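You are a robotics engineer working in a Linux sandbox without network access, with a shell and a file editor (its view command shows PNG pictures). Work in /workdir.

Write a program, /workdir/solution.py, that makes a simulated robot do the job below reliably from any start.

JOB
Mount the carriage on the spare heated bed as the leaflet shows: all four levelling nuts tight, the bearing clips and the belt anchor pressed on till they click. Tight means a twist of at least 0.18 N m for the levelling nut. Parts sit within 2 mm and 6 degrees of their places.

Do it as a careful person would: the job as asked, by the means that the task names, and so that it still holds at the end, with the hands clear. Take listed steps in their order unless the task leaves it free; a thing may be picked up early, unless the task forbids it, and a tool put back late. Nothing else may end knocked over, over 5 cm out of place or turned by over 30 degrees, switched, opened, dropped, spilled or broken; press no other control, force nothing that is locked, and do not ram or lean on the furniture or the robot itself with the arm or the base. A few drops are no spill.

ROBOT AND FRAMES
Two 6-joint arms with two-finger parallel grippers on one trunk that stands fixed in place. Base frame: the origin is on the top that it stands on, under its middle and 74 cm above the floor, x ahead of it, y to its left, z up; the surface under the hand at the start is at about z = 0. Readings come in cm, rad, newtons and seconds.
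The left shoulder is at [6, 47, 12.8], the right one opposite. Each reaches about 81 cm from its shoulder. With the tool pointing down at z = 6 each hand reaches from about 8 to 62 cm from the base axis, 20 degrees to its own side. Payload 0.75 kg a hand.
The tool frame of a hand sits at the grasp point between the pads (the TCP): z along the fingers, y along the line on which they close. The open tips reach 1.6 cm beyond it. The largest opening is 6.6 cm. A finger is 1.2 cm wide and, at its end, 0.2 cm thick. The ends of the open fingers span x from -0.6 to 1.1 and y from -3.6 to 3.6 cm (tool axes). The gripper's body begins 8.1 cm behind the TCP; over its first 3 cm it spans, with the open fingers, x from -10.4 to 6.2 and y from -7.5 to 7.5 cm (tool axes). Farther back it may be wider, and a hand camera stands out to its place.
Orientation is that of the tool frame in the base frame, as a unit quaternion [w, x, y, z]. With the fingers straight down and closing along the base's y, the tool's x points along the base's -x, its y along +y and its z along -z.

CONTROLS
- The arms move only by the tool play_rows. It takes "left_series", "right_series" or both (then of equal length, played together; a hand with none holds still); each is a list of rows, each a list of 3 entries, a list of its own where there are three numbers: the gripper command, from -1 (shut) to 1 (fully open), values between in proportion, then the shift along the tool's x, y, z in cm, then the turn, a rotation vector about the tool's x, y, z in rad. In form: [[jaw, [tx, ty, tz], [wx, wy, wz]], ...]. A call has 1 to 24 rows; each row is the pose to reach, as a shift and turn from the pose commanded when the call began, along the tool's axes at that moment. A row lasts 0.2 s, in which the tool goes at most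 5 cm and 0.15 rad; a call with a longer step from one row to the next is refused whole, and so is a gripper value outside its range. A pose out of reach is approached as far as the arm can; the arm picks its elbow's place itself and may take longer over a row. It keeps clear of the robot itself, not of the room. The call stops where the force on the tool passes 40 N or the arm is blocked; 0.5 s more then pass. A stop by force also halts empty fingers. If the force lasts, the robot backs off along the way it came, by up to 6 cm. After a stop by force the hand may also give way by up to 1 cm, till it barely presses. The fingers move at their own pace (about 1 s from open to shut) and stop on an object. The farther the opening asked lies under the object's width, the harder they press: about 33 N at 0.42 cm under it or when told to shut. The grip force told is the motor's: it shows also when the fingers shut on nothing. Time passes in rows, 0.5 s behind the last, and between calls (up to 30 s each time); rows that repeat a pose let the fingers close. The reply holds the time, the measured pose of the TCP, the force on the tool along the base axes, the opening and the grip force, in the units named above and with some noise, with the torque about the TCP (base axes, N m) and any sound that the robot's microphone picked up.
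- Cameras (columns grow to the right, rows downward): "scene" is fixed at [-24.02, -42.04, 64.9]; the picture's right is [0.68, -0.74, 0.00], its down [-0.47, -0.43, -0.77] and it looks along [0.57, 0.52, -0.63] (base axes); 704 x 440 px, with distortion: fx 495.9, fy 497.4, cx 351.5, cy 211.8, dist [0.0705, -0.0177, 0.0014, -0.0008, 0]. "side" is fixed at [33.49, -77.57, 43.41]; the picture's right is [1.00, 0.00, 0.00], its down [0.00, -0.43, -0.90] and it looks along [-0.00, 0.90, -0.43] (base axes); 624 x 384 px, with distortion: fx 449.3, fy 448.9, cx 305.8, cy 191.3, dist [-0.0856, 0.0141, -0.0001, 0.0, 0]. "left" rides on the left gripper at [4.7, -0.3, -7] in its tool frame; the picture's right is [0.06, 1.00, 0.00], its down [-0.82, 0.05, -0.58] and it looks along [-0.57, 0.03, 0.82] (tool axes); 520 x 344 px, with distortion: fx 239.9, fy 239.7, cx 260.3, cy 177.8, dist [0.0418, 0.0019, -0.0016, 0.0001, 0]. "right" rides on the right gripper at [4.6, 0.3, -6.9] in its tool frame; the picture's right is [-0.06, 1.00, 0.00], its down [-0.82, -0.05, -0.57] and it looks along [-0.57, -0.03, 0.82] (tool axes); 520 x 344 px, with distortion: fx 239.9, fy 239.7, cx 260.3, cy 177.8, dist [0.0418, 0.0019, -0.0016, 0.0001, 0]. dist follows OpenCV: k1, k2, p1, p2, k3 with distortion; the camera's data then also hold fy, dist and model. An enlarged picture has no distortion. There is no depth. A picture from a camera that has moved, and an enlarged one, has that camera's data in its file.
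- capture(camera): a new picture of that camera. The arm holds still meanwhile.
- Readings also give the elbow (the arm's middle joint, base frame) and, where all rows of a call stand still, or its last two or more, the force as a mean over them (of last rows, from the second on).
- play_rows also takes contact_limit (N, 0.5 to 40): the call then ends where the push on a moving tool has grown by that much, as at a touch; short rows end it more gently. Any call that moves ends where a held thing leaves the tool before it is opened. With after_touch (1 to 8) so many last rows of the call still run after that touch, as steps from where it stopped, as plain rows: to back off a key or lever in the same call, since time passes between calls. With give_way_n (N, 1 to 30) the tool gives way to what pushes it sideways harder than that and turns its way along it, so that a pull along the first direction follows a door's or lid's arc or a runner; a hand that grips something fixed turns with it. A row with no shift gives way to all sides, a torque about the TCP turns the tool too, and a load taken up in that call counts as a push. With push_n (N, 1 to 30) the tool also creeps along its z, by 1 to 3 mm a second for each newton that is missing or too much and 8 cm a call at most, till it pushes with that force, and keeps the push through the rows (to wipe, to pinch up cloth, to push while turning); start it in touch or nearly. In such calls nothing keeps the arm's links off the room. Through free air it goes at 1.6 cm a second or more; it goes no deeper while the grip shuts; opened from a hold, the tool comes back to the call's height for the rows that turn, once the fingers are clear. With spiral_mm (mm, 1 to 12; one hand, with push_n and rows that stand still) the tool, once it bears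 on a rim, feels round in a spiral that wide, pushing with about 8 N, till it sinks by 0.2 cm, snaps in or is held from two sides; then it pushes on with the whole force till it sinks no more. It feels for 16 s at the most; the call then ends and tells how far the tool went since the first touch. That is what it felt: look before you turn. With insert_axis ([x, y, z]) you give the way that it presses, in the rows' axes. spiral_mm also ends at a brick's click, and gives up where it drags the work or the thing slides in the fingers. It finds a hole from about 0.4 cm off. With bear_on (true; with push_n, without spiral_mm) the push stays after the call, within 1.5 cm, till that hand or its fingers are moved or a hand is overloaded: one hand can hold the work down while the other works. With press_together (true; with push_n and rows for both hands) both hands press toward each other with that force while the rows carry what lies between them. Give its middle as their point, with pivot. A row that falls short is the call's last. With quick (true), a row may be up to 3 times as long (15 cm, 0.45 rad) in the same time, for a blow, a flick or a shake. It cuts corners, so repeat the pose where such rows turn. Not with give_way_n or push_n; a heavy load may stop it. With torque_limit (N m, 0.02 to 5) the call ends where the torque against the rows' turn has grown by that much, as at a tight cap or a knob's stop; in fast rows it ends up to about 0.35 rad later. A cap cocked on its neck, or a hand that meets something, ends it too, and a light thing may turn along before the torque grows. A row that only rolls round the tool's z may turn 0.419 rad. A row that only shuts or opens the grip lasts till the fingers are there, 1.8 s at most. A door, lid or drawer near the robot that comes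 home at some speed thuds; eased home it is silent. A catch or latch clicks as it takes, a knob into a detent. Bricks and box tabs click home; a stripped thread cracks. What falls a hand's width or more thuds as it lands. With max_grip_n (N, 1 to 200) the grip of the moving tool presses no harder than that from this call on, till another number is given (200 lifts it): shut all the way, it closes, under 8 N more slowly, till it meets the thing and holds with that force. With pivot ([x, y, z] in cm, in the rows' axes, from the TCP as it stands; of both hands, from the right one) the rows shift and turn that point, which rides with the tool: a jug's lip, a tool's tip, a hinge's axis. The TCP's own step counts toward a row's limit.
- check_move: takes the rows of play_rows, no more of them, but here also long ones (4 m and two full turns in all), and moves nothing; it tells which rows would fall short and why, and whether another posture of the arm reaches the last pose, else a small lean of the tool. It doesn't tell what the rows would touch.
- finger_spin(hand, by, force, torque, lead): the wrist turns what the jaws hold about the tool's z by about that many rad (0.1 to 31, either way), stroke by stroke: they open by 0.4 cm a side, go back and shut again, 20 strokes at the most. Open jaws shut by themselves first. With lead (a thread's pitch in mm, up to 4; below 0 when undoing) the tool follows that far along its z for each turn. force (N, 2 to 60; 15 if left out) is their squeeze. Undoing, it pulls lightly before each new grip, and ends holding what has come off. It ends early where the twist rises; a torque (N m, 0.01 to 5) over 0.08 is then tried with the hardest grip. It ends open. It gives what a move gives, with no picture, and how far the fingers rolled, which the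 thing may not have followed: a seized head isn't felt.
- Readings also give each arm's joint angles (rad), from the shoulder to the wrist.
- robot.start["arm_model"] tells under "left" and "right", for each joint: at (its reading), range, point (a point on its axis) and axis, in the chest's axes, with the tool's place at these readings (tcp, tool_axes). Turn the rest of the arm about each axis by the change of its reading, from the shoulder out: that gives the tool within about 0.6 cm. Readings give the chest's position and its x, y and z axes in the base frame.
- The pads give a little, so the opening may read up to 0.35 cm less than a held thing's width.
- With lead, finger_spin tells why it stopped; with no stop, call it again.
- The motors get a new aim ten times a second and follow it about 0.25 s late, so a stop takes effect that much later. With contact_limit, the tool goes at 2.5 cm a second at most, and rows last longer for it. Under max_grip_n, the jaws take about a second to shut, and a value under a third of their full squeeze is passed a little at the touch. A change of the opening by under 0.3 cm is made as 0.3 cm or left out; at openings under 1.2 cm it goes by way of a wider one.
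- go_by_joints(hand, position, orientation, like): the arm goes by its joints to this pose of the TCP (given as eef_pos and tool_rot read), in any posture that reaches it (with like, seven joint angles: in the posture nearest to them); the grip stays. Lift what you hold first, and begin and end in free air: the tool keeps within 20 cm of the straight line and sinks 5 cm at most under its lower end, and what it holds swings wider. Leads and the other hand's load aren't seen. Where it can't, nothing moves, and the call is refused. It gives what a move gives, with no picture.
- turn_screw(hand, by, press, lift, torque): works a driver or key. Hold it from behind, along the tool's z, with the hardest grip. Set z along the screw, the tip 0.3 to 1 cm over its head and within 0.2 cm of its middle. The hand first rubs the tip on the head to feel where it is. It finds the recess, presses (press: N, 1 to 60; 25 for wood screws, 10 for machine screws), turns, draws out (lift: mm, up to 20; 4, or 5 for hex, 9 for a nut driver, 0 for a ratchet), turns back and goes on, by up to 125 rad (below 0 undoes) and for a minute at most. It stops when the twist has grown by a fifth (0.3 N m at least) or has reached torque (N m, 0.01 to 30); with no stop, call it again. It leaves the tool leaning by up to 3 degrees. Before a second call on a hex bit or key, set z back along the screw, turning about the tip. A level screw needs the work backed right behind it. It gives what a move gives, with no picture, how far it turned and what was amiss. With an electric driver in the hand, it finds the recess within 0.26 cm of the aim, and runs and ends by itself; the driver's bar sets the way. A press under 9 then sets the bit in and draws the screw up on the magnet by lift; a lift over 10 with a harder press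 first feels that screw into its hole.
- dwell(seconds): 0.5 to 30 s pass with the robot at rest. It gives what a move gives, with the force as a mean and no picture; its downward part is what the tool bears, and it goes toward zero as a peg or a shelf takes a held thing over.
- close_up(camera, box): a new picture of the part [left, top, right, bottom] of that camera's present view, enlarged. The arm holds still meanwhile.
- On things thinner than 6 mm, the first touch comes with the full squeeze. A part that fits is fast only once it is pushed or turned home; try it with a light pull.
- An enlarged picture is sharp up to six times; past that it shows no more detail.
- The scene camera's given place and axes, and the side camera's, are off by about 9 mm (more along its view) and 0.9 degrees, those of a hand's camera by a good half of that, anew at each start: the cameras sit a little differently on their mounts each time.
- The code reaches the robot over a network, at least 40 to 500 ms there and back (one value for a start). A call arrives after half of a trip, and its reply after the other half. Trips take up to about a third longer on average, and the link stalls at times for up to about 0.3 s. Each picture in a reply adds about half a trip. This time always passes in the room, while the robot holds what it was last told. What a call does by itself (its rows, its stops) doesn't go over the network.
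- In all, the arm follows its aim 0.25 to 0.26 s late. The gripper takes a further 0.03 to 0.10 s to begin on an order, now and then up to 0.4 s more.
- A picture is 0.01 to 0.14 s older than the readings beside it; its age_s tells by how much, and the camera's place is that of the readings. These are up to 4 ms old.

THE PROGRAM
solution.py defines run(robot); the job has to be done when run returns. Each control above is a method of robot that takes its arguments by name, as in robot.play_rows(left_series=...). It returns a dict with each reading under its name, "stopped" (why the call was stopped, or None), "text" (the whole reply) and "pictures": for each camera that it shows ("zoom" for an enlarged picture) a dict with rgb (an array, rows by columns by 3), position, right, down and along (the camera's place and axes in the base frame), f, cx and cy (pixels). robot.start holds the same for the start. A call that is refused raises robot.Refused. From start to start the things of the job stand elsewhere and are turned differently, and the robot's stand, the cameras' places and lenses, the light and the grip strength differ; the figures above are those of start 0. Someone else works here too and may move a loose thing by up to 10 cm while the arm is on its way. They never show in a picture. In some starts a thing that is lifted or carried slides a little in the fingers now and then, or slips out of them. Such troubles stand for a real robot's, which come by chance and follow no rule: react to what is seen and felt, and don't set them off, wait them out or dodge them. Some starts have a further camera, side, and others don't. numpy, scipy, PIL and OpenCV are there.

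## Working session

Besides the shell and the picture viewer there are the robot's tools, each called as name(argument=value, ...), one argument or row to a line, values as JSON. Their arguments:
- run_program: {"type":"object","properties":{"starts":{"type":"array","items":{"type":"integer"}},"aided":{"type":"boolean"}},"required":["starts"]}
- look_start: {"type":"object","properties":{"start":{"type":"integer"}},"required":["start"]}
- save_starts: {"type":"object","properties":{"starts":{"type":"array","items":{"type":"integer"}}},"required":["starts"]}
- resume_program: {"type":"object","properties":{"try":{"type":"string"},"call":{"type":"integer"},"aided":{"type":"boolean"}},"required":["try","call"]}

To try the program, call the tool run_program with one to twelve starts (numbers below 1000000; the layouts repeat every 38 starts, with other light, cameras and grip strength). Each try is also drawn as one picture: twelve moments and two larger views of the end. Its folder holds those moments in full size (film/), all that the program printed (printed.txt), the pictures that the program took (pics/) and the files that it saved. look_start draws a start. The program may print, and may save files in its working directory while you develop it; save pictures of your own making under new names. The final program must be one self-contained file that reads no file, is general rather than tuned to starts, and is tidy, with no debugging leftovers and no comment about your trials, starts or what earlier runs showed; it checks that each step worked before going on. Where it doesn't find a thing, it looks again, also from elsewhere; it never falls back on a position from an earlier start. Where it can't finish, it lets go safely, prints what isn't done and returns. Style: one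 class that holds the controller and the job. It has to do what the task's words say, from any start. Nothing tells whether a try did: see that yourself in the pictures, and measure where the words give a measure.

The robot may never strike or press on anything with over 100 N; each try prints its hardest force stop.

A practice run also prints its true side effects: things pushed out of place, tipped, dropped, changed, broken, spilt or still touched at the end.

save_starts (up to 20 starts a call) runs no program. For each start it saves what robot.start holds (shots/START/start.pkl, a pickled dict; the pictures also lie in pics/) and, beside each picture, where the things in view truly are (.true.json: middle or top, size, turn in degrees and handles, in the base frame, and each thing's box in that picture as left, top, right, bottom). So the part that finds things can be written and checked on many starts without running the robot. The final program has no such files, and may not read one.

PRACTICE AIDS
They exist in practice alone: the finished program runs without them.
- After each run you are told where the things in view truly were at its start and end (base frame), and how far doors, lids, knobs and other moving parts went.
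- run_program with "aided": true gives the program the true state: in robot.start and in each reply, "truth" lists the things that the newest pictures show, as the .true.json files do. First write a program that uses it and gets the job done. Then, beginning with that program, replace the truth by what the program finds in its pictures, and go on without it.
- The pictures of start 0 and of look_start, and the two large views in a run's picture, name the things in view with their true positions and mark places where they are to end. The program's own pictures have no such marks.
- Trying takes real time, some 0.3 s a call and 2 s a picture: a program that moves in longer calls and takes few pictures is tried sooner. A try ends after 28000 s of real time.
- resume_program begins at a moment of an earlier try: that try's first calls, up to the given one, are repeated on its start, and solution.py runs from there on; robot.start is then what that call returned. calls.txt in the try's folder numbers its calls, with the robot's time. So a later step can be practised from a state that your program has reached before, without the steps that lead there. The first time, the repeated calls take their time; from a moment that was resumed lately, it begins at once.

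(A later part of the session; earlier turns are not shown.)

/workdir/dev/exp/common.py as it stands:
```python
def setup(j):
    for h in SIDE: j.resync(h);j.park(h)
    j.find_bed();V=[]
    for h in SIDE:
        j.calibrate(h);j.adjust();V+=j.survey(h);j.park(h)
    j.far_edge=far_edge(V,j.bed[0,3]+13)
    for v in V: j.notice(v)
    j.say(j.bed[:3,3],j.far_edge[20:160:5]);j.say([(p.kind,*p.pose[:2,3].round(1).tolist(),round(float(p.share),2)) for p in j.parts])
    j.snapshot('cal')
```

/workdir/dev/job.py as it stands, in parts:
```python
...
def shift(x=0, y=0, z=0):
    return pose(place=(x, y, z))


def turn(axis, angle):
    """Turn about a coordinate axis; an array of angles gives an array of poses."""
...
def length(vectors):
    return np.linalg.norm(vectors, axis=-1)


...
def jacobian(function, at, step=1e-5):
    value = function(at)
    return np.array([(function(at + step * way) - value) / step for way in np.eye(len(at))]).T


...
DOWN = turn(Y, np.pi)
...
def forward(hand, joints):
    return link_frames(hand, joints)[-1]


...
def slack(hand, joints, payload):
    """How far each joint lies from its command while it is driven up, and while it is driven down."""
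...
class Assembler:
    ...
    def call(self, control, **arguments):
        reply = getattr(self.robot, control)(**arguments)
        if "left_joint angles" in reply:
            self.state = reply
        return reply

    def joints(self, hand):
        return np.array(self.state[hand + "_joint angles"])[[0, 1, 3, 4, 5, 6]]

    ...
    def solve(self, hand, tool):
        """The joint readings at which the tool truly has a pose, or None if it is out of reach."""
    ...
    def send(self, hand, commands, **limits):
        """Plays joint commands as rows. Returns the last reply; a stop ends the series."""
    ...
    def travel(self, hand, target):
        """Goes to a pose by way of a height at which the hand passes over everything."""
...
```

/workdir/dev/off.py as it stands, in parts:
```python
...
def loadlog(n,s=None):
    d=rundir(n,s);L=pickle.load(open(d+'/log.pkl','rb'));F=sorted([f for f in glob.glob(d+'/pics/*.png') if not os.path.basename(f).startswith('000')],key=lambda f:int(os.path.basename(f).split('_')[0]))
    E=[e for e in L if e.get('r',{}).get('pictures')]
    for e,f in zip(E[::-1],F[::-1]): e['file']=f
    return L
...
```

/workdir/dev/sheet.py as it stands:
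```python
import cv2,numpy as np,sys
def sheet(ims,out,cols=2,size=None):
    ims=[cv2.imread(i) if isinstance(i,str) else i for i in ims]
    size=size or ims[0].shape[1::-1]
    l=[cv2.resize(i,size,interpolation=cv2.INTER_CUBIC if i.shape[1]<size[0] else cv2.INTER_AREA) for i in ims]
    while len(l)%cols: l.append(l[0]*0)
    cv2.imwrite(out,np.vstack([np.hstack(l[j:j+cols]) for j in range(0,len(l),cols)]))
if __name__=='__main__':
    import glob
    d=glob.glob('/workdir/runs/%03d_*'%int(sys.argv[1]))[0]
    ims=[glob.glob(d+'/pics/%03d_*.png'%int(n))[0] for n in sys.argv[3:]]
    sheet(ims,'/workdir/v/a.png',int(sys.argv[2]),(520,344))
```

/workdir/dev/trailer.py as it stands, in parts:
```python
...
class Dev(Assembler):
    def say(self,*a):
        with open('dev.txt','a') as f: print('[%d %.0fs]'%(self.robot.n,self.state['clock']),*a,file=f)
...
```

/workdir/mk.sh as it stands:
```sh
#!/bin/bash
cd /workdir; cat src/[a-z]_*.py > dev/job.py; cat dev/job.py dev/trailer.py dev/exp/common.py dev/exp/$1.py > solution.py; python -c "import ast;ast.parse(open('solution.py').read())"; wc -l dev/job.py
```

```bash
cd /workdir; cat runs/016_start0/dev.txt
```

```text
[79 176s] none [3, 0, 0, 0, 0, 0] [ 1 -4 21 -2 -4  3] [-0.5   0.02 -0.47]
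[81 178s] none [-3, 0, 0, 0, 0, 0] [ 0 41 10 -2 -4 -3] [-0.43 -0.03 -2.37]
[83 180s] none [0, 0, 0, 0, 0.13, 0] [ 0 47 -3  2  8 -1] [-0.31 -0.01 -2.27]
[85 183s] none [0, 0, 0, 0, -0.13, 0] [ 0  3 17  0 -6 -1] [-0.35 -0.04 -0.67]
[87 185s] none [0, 0, 0, 0, 0.015, 0] [ 0 15 -3  2  6 -1] [-0.13 -0.02 -0.74]
[89 187s] none [0, 0, 0, 0, -0.015, 0] [ 0 15 23 -2 -9 -1] [-0.51 -0.04 -1.45]
[91 191s] z.02 [3, 0, 0, 0, 0, 0] [ 0  7 10 -2 -1  3] [-0.29 -0.05 -0.63]
[93 195s] z.02 [-3, 0, 0, 0, 0, 0] [ 0 43  2 -2  3 -1] [-0.35 -0.04 -2.22]
[95 200s] z.02 [0, 0, 0, 0, 0.13, 0] [ 0 43  4  0  3 -3] [-0.38 -0.   -2.24]
[97 204s] z.02 [0, 0, 0, 0, -0.13, 0] [ 0  5 16 -2 -6  3] [-0.29 -0.02 -0.72]
[99 208s] z.02 [0, 0, 0, 0, 0.015, 0] [ 0 15  4  0  3  3] [-0.2   0.01 -0.87]
[101 212s] z.02 [0, 0, 0, 0, -0.015, 0] [ 0 15 12 -2 -4  4] [-0.35 -0.02 -1.17]
[103 216s] z.1 [3, 0, 0, 0, 0, 0] [ 1  7 12 -2 -4  6] [-0.29  0.04 -0.67]
[105 221s] z.1 [-3, 0, 0, 0, 0, 0] [ 1 43  2 -2  1  1] [-0.33  0.02 -2.25]
[107 225s] z.1 [0, 0, 0, 0, 0.13, 0] [ 0 47 -2  2  5 -4] [-0.29  0.1  -2.27]
[109 229s] z.1 [0, 0, 0, 0, -0.13, 0] [ 1  5 16 -2 -6  1] [-0.32  0.   -0.65]
[111 233s] z.1 [0, 0, 0, 0, 0.015, 0] [ 0 14  2  0  3 -1] [-0.16 -0.02 -0.77]
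[113 238s] z.1 [0, 0, 0, 0, -0.015, 0] [ 0 14 16 -2 -8 -1] [-0.37  0.   -1.18]
[115 242s] y.1 [3, 0, 0, 0, 0, 0] [ 1  7 12 -2 -2  3] [-0.31  0.06 -0.69]
[117 246s] y.1 [-3, 0, 0, 0, 0, 0] [ 0 43  2 -2  3 -1] [-0.32 -0.03 -2.21]
[119 250s] y.1 [0, 0, 0, 0, 0.13, 0] [ 0 43  4  0  1  1] [-0.35  0.02 -2.25]
[121 254s] y.1 [0, 0, 0, 0, -0.13, 0] [ 1  5 12 -4 -2  1] [-0.26 -0.01 -0.6 ]
[123 258s] y.1 [0, 0, 0, 0, 0.015, 0] [ 0 14  2  0  3  1] [-0.14  0.04 -0.74]
[125 262s] y.1 [0, 0, 0, 0, -0.015, 0] [ 1 14  4  0  5  1] [-0.25  0.02 -0.82]
[127 266s] y.03 [3, 0, 0, 0, 0, 0] [ 1  3 16 -2 -2  3] [-0.36  0.1  -0.62]
[129 268s] y.03 [-3, 0, 0, 0, 0, 0] [ 1 43  4 -2  1  1] [-0.37  0.03 -2.3 ]
[131 271s] y.03 [0, 0, 0, 0, 0.13, 0] [ 1 43  2  2  3 -1] [-0.34  0.1  -2.21]
[133 274s] y.03 [0, 0, 0, 0, -0.13, 0] [ 1  7 12 -4 -2  3] [-0.31  0.01 -0.64]
[135 277s] y.03 [0, 0, 0, 0, 0.015, 0] [ 1 19 -2  2  3  1] [-0.1   0.07 -0.91]
[137 280s] y.03 [0, 0, 0, 0, -0.015, 0] [ 1 19 12 -2 -4  1] [-0.31  0.04 -1.24]
[139 285s] rz [3, 0, 0, 0, 0, 0] [  1   7  12   2  -2 -10] [-0.32  0.07 -0.66]
[141 289s] rz [-3, 0, 0, 0, 0, 0] [ 0 45 -2  0  3 -4] [-0.27 -0.01 -2.25]
[143 293s] rz [0, 0, 0, 0, 0.13, 0] [ 0 41  4  0  1 -8] [-0.37 -0.03 -2.2 ]
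[145 297s] rz [0, 0, 0, 0, -0.13, 0] [ 0  7 10  2 -1 -6] [-0.29  0.04 -0.69]
[147 302s] rz [0, 0, 0, 0, 0.015, 0] [ 0 17  0 -2  5 -3] [-0.17  0.01 -0.85]
[149 306s] rz [0, 0, 0, 0, -0.015, 0] [ 0 17  9 -2 -1 -3] [-0.33  0.01 -1.11]
```

```bash
cd /workdir; cat > dev/exp/e4.py <<'E'
RESUME='/workdir/runs/009_start0/snap_cal.pkl'
def experiment(j):
    h='right';arm=j.arms[h]
    j.travel(h,shift(38,-4,6)@turn(Z,.95)@DOWN)
    R=turn(Z,.93)[:3,:3]
    P=lambda: np.array(j.state[h+'_eef_pos'])@R
    def ramp(a,b,n): return list(np.linspace(a,b,n+1)[1:])
    def inch(way,dith,nd):
        here=j.joints(h);r,f=slack(h,here,0);mid=(r+f)/2
        lag=np.where(way>3e-4,r,np.where(way<-3e-4,f,mid));goal=here+way
        j.send(h,ramp(arm.command,goal-lag,2)+[goal-lag+dith*(-1)**k for k in range(nd)]+ramp(goal-lag,goal-mid,2))
    inch(np.zeros(6),0,0);inch(np.zeros(6),0,0);j.say(np.array(slack(h,j.joints(h),0))*1000)
    e=np.eye(6)/1000
    for name,dith,nd in (('plain',0*e[0],3),('q2 2',2*e[1],4),('q2 5',5*e[1],4),('q2 5',5*e[1],8)):
        for k,a in [(4,5),(4,-3),(4,-8),(4,6),(3,5),(3,-3),(3,-8),(3,6)]+([(0,2),(0,-3),(0,1),(1,6),(1,12),(1,-18),(1,20),(1,-20)] if name=='plain' else []):
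            p=P();q=j.joints(h);want=(forward(h,q+a*e[k])-forward(h,q))[:3,3]@R
            inch(a*e[k],dith,nd)
            j.say(name,nd,'q%d'%(k+1),a,((j.joints(h)-q)*1000).round().astype(int),want,P()-p-want)
E
./mk.sh e4
```

```text
1175 dev/job.py
```

resume_program(
  try="runs/009_start0",
  call=75,
)

```text
start 0: the program ran to its end; ended at 273 s after 44 calls; force stops 0; side effects: none; picture: runs/017_start0/film.png
truly, at the start (base frame, cm): bed carriage middle [35.9, 36.7, 1.9], turned 180.0 degrees; silicone spacer middle [19.2, -1.1, 0.9], turned 89.0 degrees; linear bearing middle [22.8, -21.1, 0.7], turned 86.0 degrees; silicone spacer middle [45.9, -17.6, 0.9], turned 175.0 degrees; linear bearing middle [41.6, -12.2, 0.7], turned 26.0 degrees; silicone spacer middle [8.8, -14.0, 0.9], turned -115.0 degrees; linear bearing middle [48.3, 18.5, 0.7], turned -29.0 degrees; silicone spacer middle [23.2, -14.0, 0.9], turned -141.0 degrees; linear bearing middle [55.9, -11.7, 0.7], turned 67.0 degrees; levelling nut middle [48.4, 0.2, 0.5], turned -101.0 degrees; levelling nut middle [21.1, -31.1, 0.5], turned 8.0 degrees; levelling nut middle [54.4, -17.6, 0.5], turned 127.0 degrees; levelling nut middle [46.4, -23.8, 0.5], turned -53.0 degrees; bearing clip middle [17.3, 3.2, 1.0], turned -65.0 degrees; bearing clip middle [22.3, -7.3, 1.0], turned -76.0 degrees; bearing clip middle [19.1, -16.5, 1.0], turned -76.0 degrees
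truly, at the end (base frame, cm): bed carriage middle [35.9, 36.7, 1.9], turned 180.0 degrees; silicone spacer middle [19.2, -1.1, 0.9], turned 89.0 degrees; linear bearing middle [22.8, -21.1, 0.7], turned 86.0 degrees; silicone spacer middle [45.9, -17.6, 0.9], turned 175.0 degrees; linear bearing middle [41.6, -12.2, 0.7], turned 26.0 degrees; silicone spacer middle [8.8, -14.0, 0.9], turned -115.0 degrees; linear bearing middle [48.3, 18.5, 0.7], turned -29.0 degrees; silicone spacer middle [23.2, -14.0, 0.9], turned -141.0 degrees; linear bearing middle [55.9, -11.7, 0.7], turned 67.0 degrees; levelling nut middle [48.4, 0.2, 0.5], turned -101.0 degrees; levelling nut middle [21.1, -31.1, 0.5], turned 8.0 degrees; levelling nut middle [54.4, -17.6, 0.5], turned 127.0 degrees; levelling nut middle [46.4, -23.8, 0.5], turned -53.0 degrees; bearing clip middle [17.3, 3.2, 1.0], turned -65.0 degrees; bearing clip middle [22.3, -7.3, 1.0], turned -76.0 degrees; bearing clip middle [19.1, -16.5, 1.0], turned -76.0 degrees
press None stops None
```

```bash
cd /workdir; cat runs/017_start0/dev.txt
```

```text
[79 178s] [[-3.2   6.   -3.   -2.27 -4.3  -4.3 ]
 [ 3.2  45.01 14.    2.73  4.3   4.3 ]]
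[80 180s] plain 3 q5 5 [ 0  0 -2 -2  9  0] [-0.1 -0.  -0. ] [-0.08 -0.04  0.03]
[81 182s] plain 3 q5 -3 [ 0  0  0  0 -4  0] [0.06 0.   0.  ] [ 0.05 -0.    0.02]
[82 184s] plain 3 q5 -8 [  0   0   3   0 -12   0] [0.16 0.   0.  ] [-0.02 -0.02 -0.09]
[83 186s] plain 3 q5 6 [ 0  0 -1 -1 12  0] [-0.12 -0.   -0.  ] [-0.06 -0.03  0.06]
[84 188s] plain 3 q4 5 [ 0  0  0  1 -1  0] [-0.   0.1 -0. ] [ 0.01 -0.08  0.  ]
[85 190s] plain 3 q4 -3 [ 0  0 -2 -3  7  0] [ 0.   -0.06  0.  ] [-0.07 -0.02  0.1 ]
[86 192s] plain 3 q4 -8 [ 0  0 -2 -4  1  0] [ 0.   -0.16  0.  ] [-0.01  0.06  0.03]
[87 194s] plain 3 q4 6 [0 0 0 2 4 0] [-0.    0.12 -0.  ] [-0.04 -0.08  0.03]
[88 197s] plain 3 q1 2 [ 2  0  0  2  0 -5] [0.   0.11 0.  ] [-0.01 -0.01  0.  ]
[89 199s] plain 3 q1 -3 [-4  0  0  0  0  0] [ 0.   -0.16  0.  ] [-0.03  0.03  0.01]
[90 201s] plain 3 q1 1 [ 0 -2  0  2  0 -5] [0.   0.05 0.  ] [-0.02 -0.02 -0.01]
[91 203s] plain 3 q2 6 [ 0  7 -3  0  3  0] [-0.04 -0.   -0.32] [ 0.02 -0.01  0.1 ]
[92 205s] plain 3 q2 12 [0 7 1 0 0 0] [-0.09 -0.   -0.64] [-0.01  0.03  0.2 ]
[93 207s] plain 3 q2 -18 [  0 -19   7   0  -8   0] [0.12 0.   0.97] [ 0.01 -0.03 -0.11]
[94 210s] plain 3 q2 20 [ 0 15  2  1  0  0] [-0.14 -0.   -1.07] [0.04 0.04 0.13]
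[95 212s] plain 3 q2 -20 [  0 -21   7   2  -6   0] [0.14 0.   1.07] [-0.08 -0.02 -0.13]
[96 214s] q2 2 4 q5 5 [0 0 4 2 7 0] [-0.1 -0.  -0. ] [-0.2   0.08 -0.1 ]
[97 216s] q2 2 4 q5 -3 [ 0  0 -2  0 -3  0] [0.06 0.   0.  ] [ 0.1  -0.01  0.05]
[98 218s] q2 2 4 q5 -8 [  0   0   3   2 -12   0] [0.16 0.   0.  ] [ 0.03  0.04 -0.03]
[99 221s] q2 2 4 q5 6 [ 0 -1  0 -2  8  2] [-0.12 -0.   -0.  ] [-0.12 -0.01 -0.05]
[100 223s] q2 2 4 q4 5 [ 0  0 -1  2  6  0] [-0.   0.1 -0. ] [-0.05 -0.08  0.07]
[101 225s] q2 2 4 q4 -3 [ 0  0  0 -4  3  0] [ 0.   -0.06  0.  ] [-0.05 -0.03  0.02]
[102 228s] q2 2 4 q4 -8 [ 0  0  5 -7 -3  0] [ 0.   -0.16  0.  ] [-0.06  0.03 -0.11]
[103 230s] q2 2 4 q4 6 [ 0  0  0  5  1 -2] [-0.    0.12 -0.  ] [-0.03 -0.01 -0.01]
[104 232s] q2 5 4 q5 5 [ 0  0  5 -1  2  0] [-0.1 -0.   0. ] [-0.1  -0.01 -0.14]
[105 235s] q2 5 4 q5 -3 [  0   0   5   0 -10   0] [ 0.06  0.   -0.  ] [ 0.02 -0.   -0.16]
[106 237s] q2 5 4 q5 -8 [  0  -2   6  -2 -11   0] [0.16 0.   0.  ] [-0.1  -0.05 -0.12]
[107 239s] q2 5 4 q5 6 [0 0 8 0 2 0] [-0.12 -0.   -0.  ] [-0.09  0.01 -0.22]
[108 242s] q2 5 4 q4 5 [0 0 0 2 0 0] [-0.   0.1 -0. ] [-0.02 -0.04  0.01]
[109 244s] q2 5 4 q4 -3 [ 0  0  7 -4 -7  0] [ 0.   -0.06  0.  ] [-0.04  0.   -0.22]
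[110 246s] q2 5 4 q4 -8 [  0   0   4 -10  -2   0] [ 0.   -0.16  0.  ] [-0.07 -0.07 -0.06]
[111 248s] q2 5 4 q4 6 [ 0 -2  2  5 -3  0] [-0.    0.12 -0.  ] [ 0.05 -0.01 -0.04]
[112 252s] q2 5 8 q5 5 [0 0 5 0 3 0] [-0.1 -0.   0. ] [-0.14 -0.01 -0.12]
[113 255s] q2 5 8 q5 -3 [ 0  0  3 -2 -7  0] [ 0.06  0.   -0.  ] [ 0.01 -0.03 -0.1 ]
[114 258s] q2 5 8 q5 -8 [  0   0  -1   2 -10   0] [ 0.16  0.   -0.  ] [0.09 0.01 0.08]
[115 261s] q2 5 8 q5 6 [0 0 3 2 8 0] [-0.12 -0.   -0.  ] [-0.14  0.03 -0.08]
[116 264s] q2 5 8 q4 5 [ 0 -2  0  1  2  0] [-0.   0.1 -0. ] [-0.04 -0.06  0.03]
[117 267s] q2 5 8 q4 -3 [ 0  0  4 -3 -2  0] [ 0.   -0.06  0.  ] [-0.06  0.   -0.08]
[118 270s] q2 5 8 q4 -8 [  0   0   5 -11  -5   2] [ 0.   -0.16  0.01] [-0.01 -0.06 -0.13]
[119 273s] q2 5 8 q4 6 [ 0  0  5  7 -5  0] [-0.    0.12 -0.  ] [-0.07  0.03 -0.15]
```

```bash
cd /workdir; cat > dev/exp/e4.py <<'E'
RESUME='/workdir/runs/009_start0/snap_cal.pkl'
def experiment(j):
    h='right';arm=j.arms[h]
    j.travel(h,shift(38,-4,6)@turn(Z,.95)@DOWN)
    R=turn(Z,.93)[:3,:3]
    P=lambda: np.array(j.state[h+'_eef_pos'])@R
    def ramp(a,b,n): return list(np.linspace(a,b,n+1)[1:])
    here=j.joints(h);r,f=slack(h,here,0);j.send(h,ramp(arm.command,here-(r+f)/2,3));j.call('dwell',seconds=3)
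    D=[(.15,.1),(-.1,.08),(-.12,-.2),(.06,-.06),(.15,.15),(-.2,0)]
    for name,idx,nr in (('q1q5',[0,4],2),('q4q5',[3,4],2),('q1q5',[0,4],4),('q4q5',[3,4],4)):
        for d in D:
            goal=P()+(*d,0);out=[]
            for it in range(7):
                m=goal-P();out.append('%.0f,%.0f'%tuple(m[:2]*100))
                if length(m[:2])<.04 or it==6: break
                J=jacobian(lambda q:(forward(h,q)[:3,3]@R)[:2],j.joints(h))[:,idx];w=np.zeros(6);w[idx]=np.linalg.solve(J,m[:2])
                j.send(h,ramp(arm.command,arm.command+w,nr))
            j.say(name,nr,' '.join(out),'z %.2f'%-m[2])
E
./mk.sh e4
```

```text
1175 dev/job.py
```

resume_program(
  try="runs/009_start0",
  call=75,
)

```text
start 0: the program ran to its end; ended at 318 s after 112 calls; force stops 0; side effects: none; picture: runs/018_start0/film.png
truly, at the start (base frame, cm): bed carriage middle [35.9, 36.7, 1.9], turned 180.0 degrees; silicone spacer middle [19.2, -1.1, 0.9], turned 89.0 degrees; linear bearing middle [22.8, -21.1, 0.7], turned 86.0 degrees; silicone spacer middle [45.9, -17.6, 0.9], turned 175.0 degrees; linear bearing middle [41.6, -12.2, 0.7], turned 26.0 degrees; silicone spacer middle [8.8, -14.0, 0.9], turned -115.0 degrees; linear bearing middle [48.3, 18.5, 0.7], turned -29.0 degrees; silicone spacer middle [23.2, -14.0, 0.9], turned -141.0 degrees; linear bearing middle [55.9, -11.7, 0.7], turned 67.0 degrees; levelling nut middle [48.4, 0.2, 0.5], turned -101.0 degrees; levelling nut middle [21.1, -31.1, 0.5], turned 8.0 degrees; levelling nut middle [54.4, -17.6, 0.5], turned 127.0 degrees; levelling nut middle [46.4, -23.8, 0.5], turned -53.0 degrees; bearing clip middle [17.3, 3.2, 1.0], turned -65.0 degrees; bearing clip middle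 [22.3, -7.3, 1.0], turned -76.0 degrees; bearing clip middle [19.1, -16.5, 1.0], turned -76.0 degrees
truly, at the end (base frame, cm): bed carriage middle [35.9, 36.7, 1.9], turned 180.0 degrees; silicone spacer middle [19.2, -1.1, 0.9], turned 89.0 degrees; linear bearing middle [22.8, -21.1, 0.7], turned 86.0 degrees; silicone spacer middle [45.9, -17.6, 0.9], turned 175.0 degrees; linear bearing middle [41.6, -12.2, 0.7], turned 26.0 degrees; silicone spacer middle [8.8, -14.0, 0.9], turned -115.0 degrees; linear bearing middle [48.3, 18.5, 0.7], turned -29.0 degrees; silicone spacer middle [23.2, -14.0, 0.9], turned -141.0 degrees; linear bearing middle [55.9, -11.7, 0.7], turned 67.0 degrees; levelling nut middle [48.4, 0.2, 0.5], turned -101.0 degrees; levelling nut middle [21.1, -31.1, 0.5], turned 8.0 degrees; levelling nut middle [54.4, -17.6, 0.5], turned 127.0 degrees; levelling nut middle [46.4, -23.8, 0.5], turned -53.0 degrees; bearing clip middle [17.3, 3.2, 1.0], turned -65.0 degrees; bearing clip middle [22.3, -7.3, 1.0], turned -76.0 degrees; bearing clip middle [19.1, -16.5, 1.0], turned -76.0 degrees
press None stops None
```

```bash
cd /workdir; cat runs/018_start0/dev.txt
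```

```text
[82 183s] q1q5 2 15,10 -8,8 -2,3 -2,-2 z -0.07
[88 189s] q1q5 2 -10,8 3,7 3,-4 2,-4 2,-5 -0,-5 -2,-5 z 0.11
[93 195s] q1q5 2 -12,-20 -13,-2 10,-1 17,-1 5,-1 2,-1 z -0.09
[99 201s] q1q5 2 6,-6 -12,-5 -8,6 -10,10 -4,8 9,-1 9,-2 z 0.04
[105 208s] q1q5 2 15,15 12,7 -9,1 -14,-1 2,-8 10,-8 8,-8 z 0.12
[111 214s] q1q5 2 -20,0 -22,9 0,13 0,13 1,-7 0,-7 -0,-8 z 0.08
[114 218s] q4q5 2 15,10 4,9 -3,-7 2,2 z 0.01
[120 224s] q4q5 2 -10,8 -10,5 6,-0 6,-1 -7,-5 -6,-8 -5,0 z -0.05
[126 231s] q4q5 2 -12,-20 12,-7 8,5 -5,6 -5,4 -4,5 11,-2 z 0.03
[129 234s] q4q5 2 6,-6 -5,-6 -4,1 -1,2 z -0.00
[135 241s] q4q5 2 15,15 15,-3 7,-7 1,8 -5,8 -8,-13 -10,-4 z 0.09
[137 243s] q4q5 2 -20,0 -8,6 -0,-1 z -0.01
[143 252s] q1q5 4 15,10 22,10 -10,9 -9,1 6,-13 6,-15 5,1 z -0.01
[148 260s] q1q5 4 -10,8 -11,10 5,7 4,5 5,5 1,3 z -0.02
[154 269s] q1q5 4 -12,-20 -14,-21 13,-14 4,8 1,6 -3,6 -5,6 z 0.04
[157 273s] q1q5 4 6,-6 -10,-6 2,-11 3,-2 z -0.04
[160 278s] q1q5 4 15,15 -4,15 -4,8 -1,2 z -0.04
[165 285s] q1q5 4 -20,0 -3,-5 6,-9 7,-9 5,-8 2,3 z 0.14
[171 294s] q4q5 4 15,10 -2,9 -2,-4 -3,-3 -8,6 7,-1 7,-2 z -0.06
[177 303s] q4q5 4 -10,8 -11,9 7,2 4,2 -13,-0 -1,-5 -3,-5 z -0.02
[181 309s] q4q5 4 -12,-20 16,-4 7,4 -14,4 -2,-1 z -0.10
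[184 314s] q4q5 4 6,-6 5,-5 -4,5 -3,2 z -0.00
[185 315s] q4q5 4 15,15 2,-2 z -0.00
[187 318s] q4q5 4 -20,0 -7,-6 -3,1 z -0.00
```

```bash
cd /workdir; cat > dev/exp/e4.py <<'E'
RESUME='/workdir/runs/009_start0/snap_cal.pkl'
def experiment(j):
    h='right';arm=j.arms[h]
    j.travel(h,shift(38,-4,6)@turn(Z,.95)@DOWN)
    R=turn(Z,.93)[:3,:3];e=np.eye(6)/1000
    P=lambda: np.array(j.state[h+'_eef_pos'])@R
    def ramp(a,b,n): return list(np.linspace(a,b,n+1)[1:])
    here=j.joints(h);r,f=slack(h,here,0);j.send(h,ramp(arm.command,here-(r+f)/2,3));j.call('dwell',seconds=3)
    for amp in (0,5):
      for k,s in ((0,.6),(4,1.5)):
        p=P();out=[]
        for i in range(14):
            c=arm.command+s*e[k];j.send(h,[c-amp*e[1],c]);out.append('%.0f,%.0f'%tuple((P()-p)[:2]*100))
        j.say(amp,'q%d'%(k+1),' '.join(out))
    D=[(.15,.1),(-.1,.08),(-.12,-.2),(.06,-.06),(.15,.15),(-.2,0)]
    for name,idx,nr in (('q1q5',[0,4],1),('q4q5',[3,4],2)):
        for d in D:
            goal=P()+(*d,0);out=[]
            for it in range(7):
                m=goal-P();out.append('%.0f,%.0f'%tuple(m[:2]*100))
                if length(m[:2])<.04 or it==6: break
                J=jacobian(lambda q:(forward(h,q)[:3,3]@R)[:2],j.joints(h))[:,idx];w=np.zeros(6);w[idx]=np.linalg.solve(J,m[:2])
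                c=arm.command+w;j.send(h,[c-5*e[1],c]*nr)
            j.say(name,nr,' '.join(out),'z %.2f'%-m[2])
E
./mk.sh e4
```

```text
1175 dev/job.py
```

resume_program(
  try="runs/009_start0",
  call=75,
)

```text
start 0: the program ran to its end; ended at 300 s after 107 calls; force stops 0; side effects: none; picture: runs/019_start0/film.png
truly, at the start (base frame, cm): bed carriage middle [35.9, 36.7, 1.9], turned 180.0 degrees; silicone spacer middle [19.2, -1.1, 0.9], turned 89.0 degrees; linear bearing middle [22.8, -21.1, 0.7], turned 86.0 degrees; silicone spacer middle [45.9, -17.6, 0.9], turned 175.0 degrees; linear bearing middle [41.6, -12.2, 0.7], turned 26.0 degrees; silicone spacer middle [8.8, -14.0, 0.9], turned -115.0 degrees; linear bearing middle [48.3, 18.5, 0.7], turned -29.0 degrees; silicone spacer middle [23.2, -14.0, 0.9], turned -141.0 degrees; linear bearing middle [55.9, -11.7, 0.7], turned 67.0 degrees; levelling nut middle [48.4, 0.2, 0.5], turned -101.0 degrees; levelling nut middle [21.1, -31.1, 0.5], turned 8.0 degrees; levelling nut middle [54.4, -17.6, 0.5], turned 127.0 degrees; levelling nut middle [46.4, -23.8, 0.5], turned -53.0 degrees; bearing clip middle [17.3, 3.2, 1.0], turned -65.0 degrees; bearing clip middle [22.3, -7.3, 1.0], turned -76.0 degrees; bearing clip middle [19.1, -16.5, 1.0], turned -76.0 degrees
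truly, at the end (base frame, cm): bed carriage middle [35.9, 36.7, 1.9], turned 180.0 degrees; silicone spacer middle [19.2, -1.1, 0.9], turned 89.0 degrees; linear bearing middle [22.8, -21.1, 0.7], turned 86.0 degrees; silicone spacer middle [45.9, -17.6, 0.9], turned 175.0 degrees; linear bearing middle [41.6, -12.2, 0.7], turned 26.0 degrees; silicone spacer middle [8.8, -14.0, 0.9], turned -115.0 degrees; linear bearing middle [48.3, 18.5, 0.7], turned -29.0 degrees; silicone spacer middle [23.2, -14.0, 0.9], turned -141.0 degrees; linear bearing middle [55.9, -11.7, 0.7], turned 67.0 degrees; levelling nut middle [48.4, 0.2, 0.5], turned -101.0 degrees; levelling nut middle [21.1, -31.1, 0.5], turned 8.0 degrees; levelling nut middle [54.4, -17.6, 0.5], turned 127.0 degrees; levelling nut middle [46.4, -23.8, 0.5], turned -53.0 degrees; bearing clip middle [17.3, 3.2, 1.0], turned -65.0 degrees; bearing clip middle [22.3, -7.3, 1.0], turned -76.0 degrees; bearing clip middle [19.1, -16.5, 1.0], turned -76.0 degrees
press None stops None
```

```bash
cd /workdir; cat runs/019_start0/dev.txt
```

```text
[93 195s] 0 q1 -1,1 -1,1 -1,2 -2,2 -2,4 3,6 5,12 6,13 -1,18 -0,19 1,19 0,23 1,24 1,26
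[107 210s] 0 q5 1,2 2,3 3,10 1,13 -3,12 -7,19 -8,20 -9,21 -32,22 -32,22 -28,21 -28,22 -28,22 -31,13
[121 225s] 5 q1 -6,1 -10,3 -11,5 -15,7 -14,8 -11,11 -11,14 -9,23 -8,24 -9,25 -2,31 -11,34 -5,39 -11,39
[135 240s] 5 q5 3,1 4,2 6,2 5,2 -11,7 -9,7 -10,7 -10,9 -11,12 -14,13 -19,14 -30,16 -25,18 -27,15
[138 244s] q1q5 1 15,10 -0,5 -3,3 1,-1 z -0.05
[139 245s] q1q5 1 -10,8 -1,-3 z -0.05
[145 251s] q1q5 1 -12,-20 3,-14 3,-7 6,1 8,2 -9,1 -6,-1 z -0.22
[151 258s] q1q5 1 6,-6 7,-5 6,6 -6,6 -6,5 8,10 -3,3 z 0.15
[157 265s] q1q5 1 15,15 -5,-2 -4,-3 10,-7 1,-8 -0,-8 -1,-2 z -0.02
[163 272s] q1q5 1 -20,0 -15,1 4,10 6,10 8,10 -5,-2 -3,-5 z 0.02
[165 275s] q4q5 2 15,10 7,1 3,-1 z -0.05
[171 284s] q4q5 2 -10,8 -8,1 -6,-8 1,-7 4,2 4,1 -8,-0 z 0.09
[172 285s] q4q5 2 -12,-20 2,0 z -0.04
[178 294s] q4q5 2 6,-6 10,-5 -9,4 -2,-5 5,4 4,1 -4,-1 z 0.01
[180 297s] q4q5 2 15,15 -5,0 -4,-0 z -0.12
[182 300s] q4q5 2 -20,0 9,2 1,1 z 0.03
```

```bash
cd /workdir/dev; cat > t5.py <<'E'
from off import *
L=[e for e in loadlog(19,0) if e['name']=='play_rows']
q0=None
for e in L:
    if 92<e['n']<136:
        r=e['r'];q=np.array(r['right_joint angles'])[[0,1,3,4,5,6]]
        if q0 is None or e['n'] in(107,121): q0=q
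        R=turn(Z,.93)[:3,:3]
        print(e['n'],np.round((q-q0)*1000).astype(int),np.array(r['right_eef_pos'])@R,np.round(np.array(r['right_wrist_force'])@R,1),np.array(r['right_wrist_torque'])@R)
E
python t5.py
```

```text
93 [0 0 0 0 0 0] [ 20.09 -32.54   6.12] [-2.1 -1.5 -1. ] [-0.04 -0.06  0.01]
94 [0 0 0 0 0 0] [ 20.1  -32.52   6.13] [-2.  -1.  -0.5] [-0.03 -0.07  0.02]
95 [0 0 0 0 0 0] [ 20.11 -32.52   6.14] [-1.3  0.2 -0.8] [-0.04 -0.04 -0.01]
96 [2 0 0 0 0 0] [ 20.12 -32.45   6.14] [3.9 0.4 1. ] [-0.03  0.03  0.02]
97 [ 4  0  0 -5  0  3] [ 20.1  -32.41   6.13] [ 6.1 -0.7  0. ] [0.   0.   0.02]
98 [ 4  0  0 -5  0  3] [ 20.07 -32.43   6.1 ] [ 4.  -0.4  0.8] [ 0.05 -0.02  0.04]
99 [ 4  0  4 -5  0  3] [ 20.03 -32.36   6.03] [ 1.9  0.2 -0.1] [ 0.01 -0.1   0.01]
100 [ 4  0  4 -5  1  3] [ 20.01 -32.34   6.03] [ 5.8 -0.2  0.7] [-0.07 -0.   -0.04]
101 [ 4  0  4 -4  0  3] [ 20.   -32.34   6.02] [4.6 0.4 0.7] [-0.02 -0.01  0.04]
102 [ 4  0  4 -2 12  3] [ 19.77 -32.32   6.04] [-6.1  0.7 -0.9] [-0.02 -0.15 -0.01]
103 [ 4  0  4 -2 14  3] [ 19.77 -32.32   6.07] [-5.8  0.1 -2.5] [ 0.01 -0.16 -0.01]
104 [ 4  0  2 -2 14  3] [ 19.81 -32.33   6.12] [-5.8 -0.1 -2.7] [-0.06 -0.18  0.  ]
105 [ 4  0  2 -2 14  3] [ 19.82 -32.33   6.13] [ 0.1 -0.  -0.8] [-0.04 -0.06 -0.04]
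106 [ 4  0  2 -2 14  3] [ 19.82 -32.33   6.14] [0.1 0.2 0. ] [-0.01 -0.07  0.01]
107 [0 0 0 0 0 0] [ 19.78 -32.41   6.12] [2.9 0.2 0. ] [ 0.02 -0.09  0.04]
108 [0 0 0 0 1 0] [ 19.73 -32.41   6.12] [ 5.9 -0.2 -0.4] [-0.04  0.11  0.01]
109 [ 0 -1  0  0  3  0] [ 19.69 -32.39   6.14] [ 0.3 -0.5 -0.8] [-0.03  0.    0.  ]
110 [ 1 -1  0  1  5  0] [ 19.67 -32.36   6.15] [-3.4 -0.  -0.2] [-0.04 -0.11  0.03]
111 [ 1 -1 -2  1 10  0] [ 19.63 -32.34   6.18] [-4.  -0.7 -1.2] [-0.03  0.    0.02]
112 [ 1 -1 -2  1 10  0] [ 19.64 -32.33   6.2 ] [-6.5 -0.1 -1.5] [-0.   -0.03  0.03]
113 [ 1 -1 -4  1 10  2] [ 19.68 -32.31   6.22] [ 1.7 -0.4  0.1] [-0.    0.14  0.  ]
114 [ 1 -1 -4  1 10  2] [ 19.67 -32.27   6.23] [ 0.9 -0.9  0.4] [-0.04  0.08  0.03]
115 [ 3 -1 -7  1 12  4] [ 19.7  -32.18   6.31] [4.4 0.1 0.6] [-0.02  0.17 -0.01]
116 [ 5 -1 -5  1 12  4] [ 19.7  -32.17   6.31] [2.6 0.7 1. ] [-0.02  0.16  0.02]
117 [ 5 -1 -5  1 12  4] [ 19.7  -32.17   6.31] [ 1.5 -1.2  0.6] [-0.05  0.16  0.02]
118 [ 5 -1 -5  1  7  0] [ 19.76 -32.1    6.27] [-3.  -0.3 -0.5] [-0.02 -0.16 -0.01]
119 [ 5 -1 -5  3 12 -2] [ 19.68 -32.07   6.29] [-2.4 -0.7  0.1] [-0.03 -0.01 -0.05]
120 [ 7 -1 -5  3  8  0] [ 19.73 -32.03   6.29] [-1.9 -0.5 -1.6] [-0.04 -0.15  0.  ]
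121 [0 0 0 0 0 0] [ 19.67 -32.03   6.3 ] [-5.4 -0.1 -0.5] [-0.02 -0.    0.01]
122 [ 0  0 -2  0  0  0] [ 19.7  -32.02   6.33] [2.2 0.1 0.8] [-0.05  0.16  0.02]
123 [ 0  0 -2  0 -2  0] [ 19.71 -32.01   6.33] [-1.2 -0.7 -0.3] [-0.04  0.02  0.  ]
124 [ 0  0 -2  0 -4  0] [ 19.73 -32.01   6.29] [5.7 0.1 1.7] [-0.03  0.16  0.  ]
125 [ 0  0  0  0 -4  0] [ 19.71 -32.     6.28] [ 3.2 -0.8  1.1] [-0.03  0.11 -0.01]
126 [ 1  0 -2 -2  7  2] [ 19.56 -31.96   6.33] [-8.1  0.  -1. ] [ 0.01 -0.17  0.02]
127 [ 1  1 -7 -2 12  2] [ 19.58 -31.96   6.49] [ 2.5 -0.2  2.1] [0.01 0.18 0.01]
128 [ 1  1 -6 -3 10  2] [ 19.56 -31.95   6.44] [6.  0.7 1.5] [ 0.    0.16 -0.01]
129 [ 1  1 -6 -3 10  2] [ 19.57 -31.94   6.44] [ 4.8 -0.1  1.1] [0.02 0.12 0.  ]
130 [ 3  1 -6 -3 10  2] [ 19.56 -31.91   6.42] [ 5.  -0.5  2.1] [0.01 0.15 0.  ]
131 [ 3  1 -4 -3  8  2] [ 19.53 -31.89   6.36] [ 5.8 -0.1  2.3] [0.01 0.16 0.01]
132 [ 3  0  0 -3  8  2] [ 19.47 -31.88   6.27] [ 6.8 -0.4  1.6] [ 0.03  0.16 -0.03]
133 [ 3  0 -4  0 17  2] [ 19.37 -31.86   6.39] [-8.8 -0.2 -1.3] [ 0.   -0.14  0.03]
134 [  3   0 -11   0  22   2] [ 19.42 -31.85   6.55] [ 2.  -0.4  2.3] [-0.01  0.14 -0.02]
135 [ 3  1 -7  0 20  2] [ 19.4  -31.88   6.49] [ 4.6 -0.2  2.3] [-0.06  0.18 -0.02]
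```

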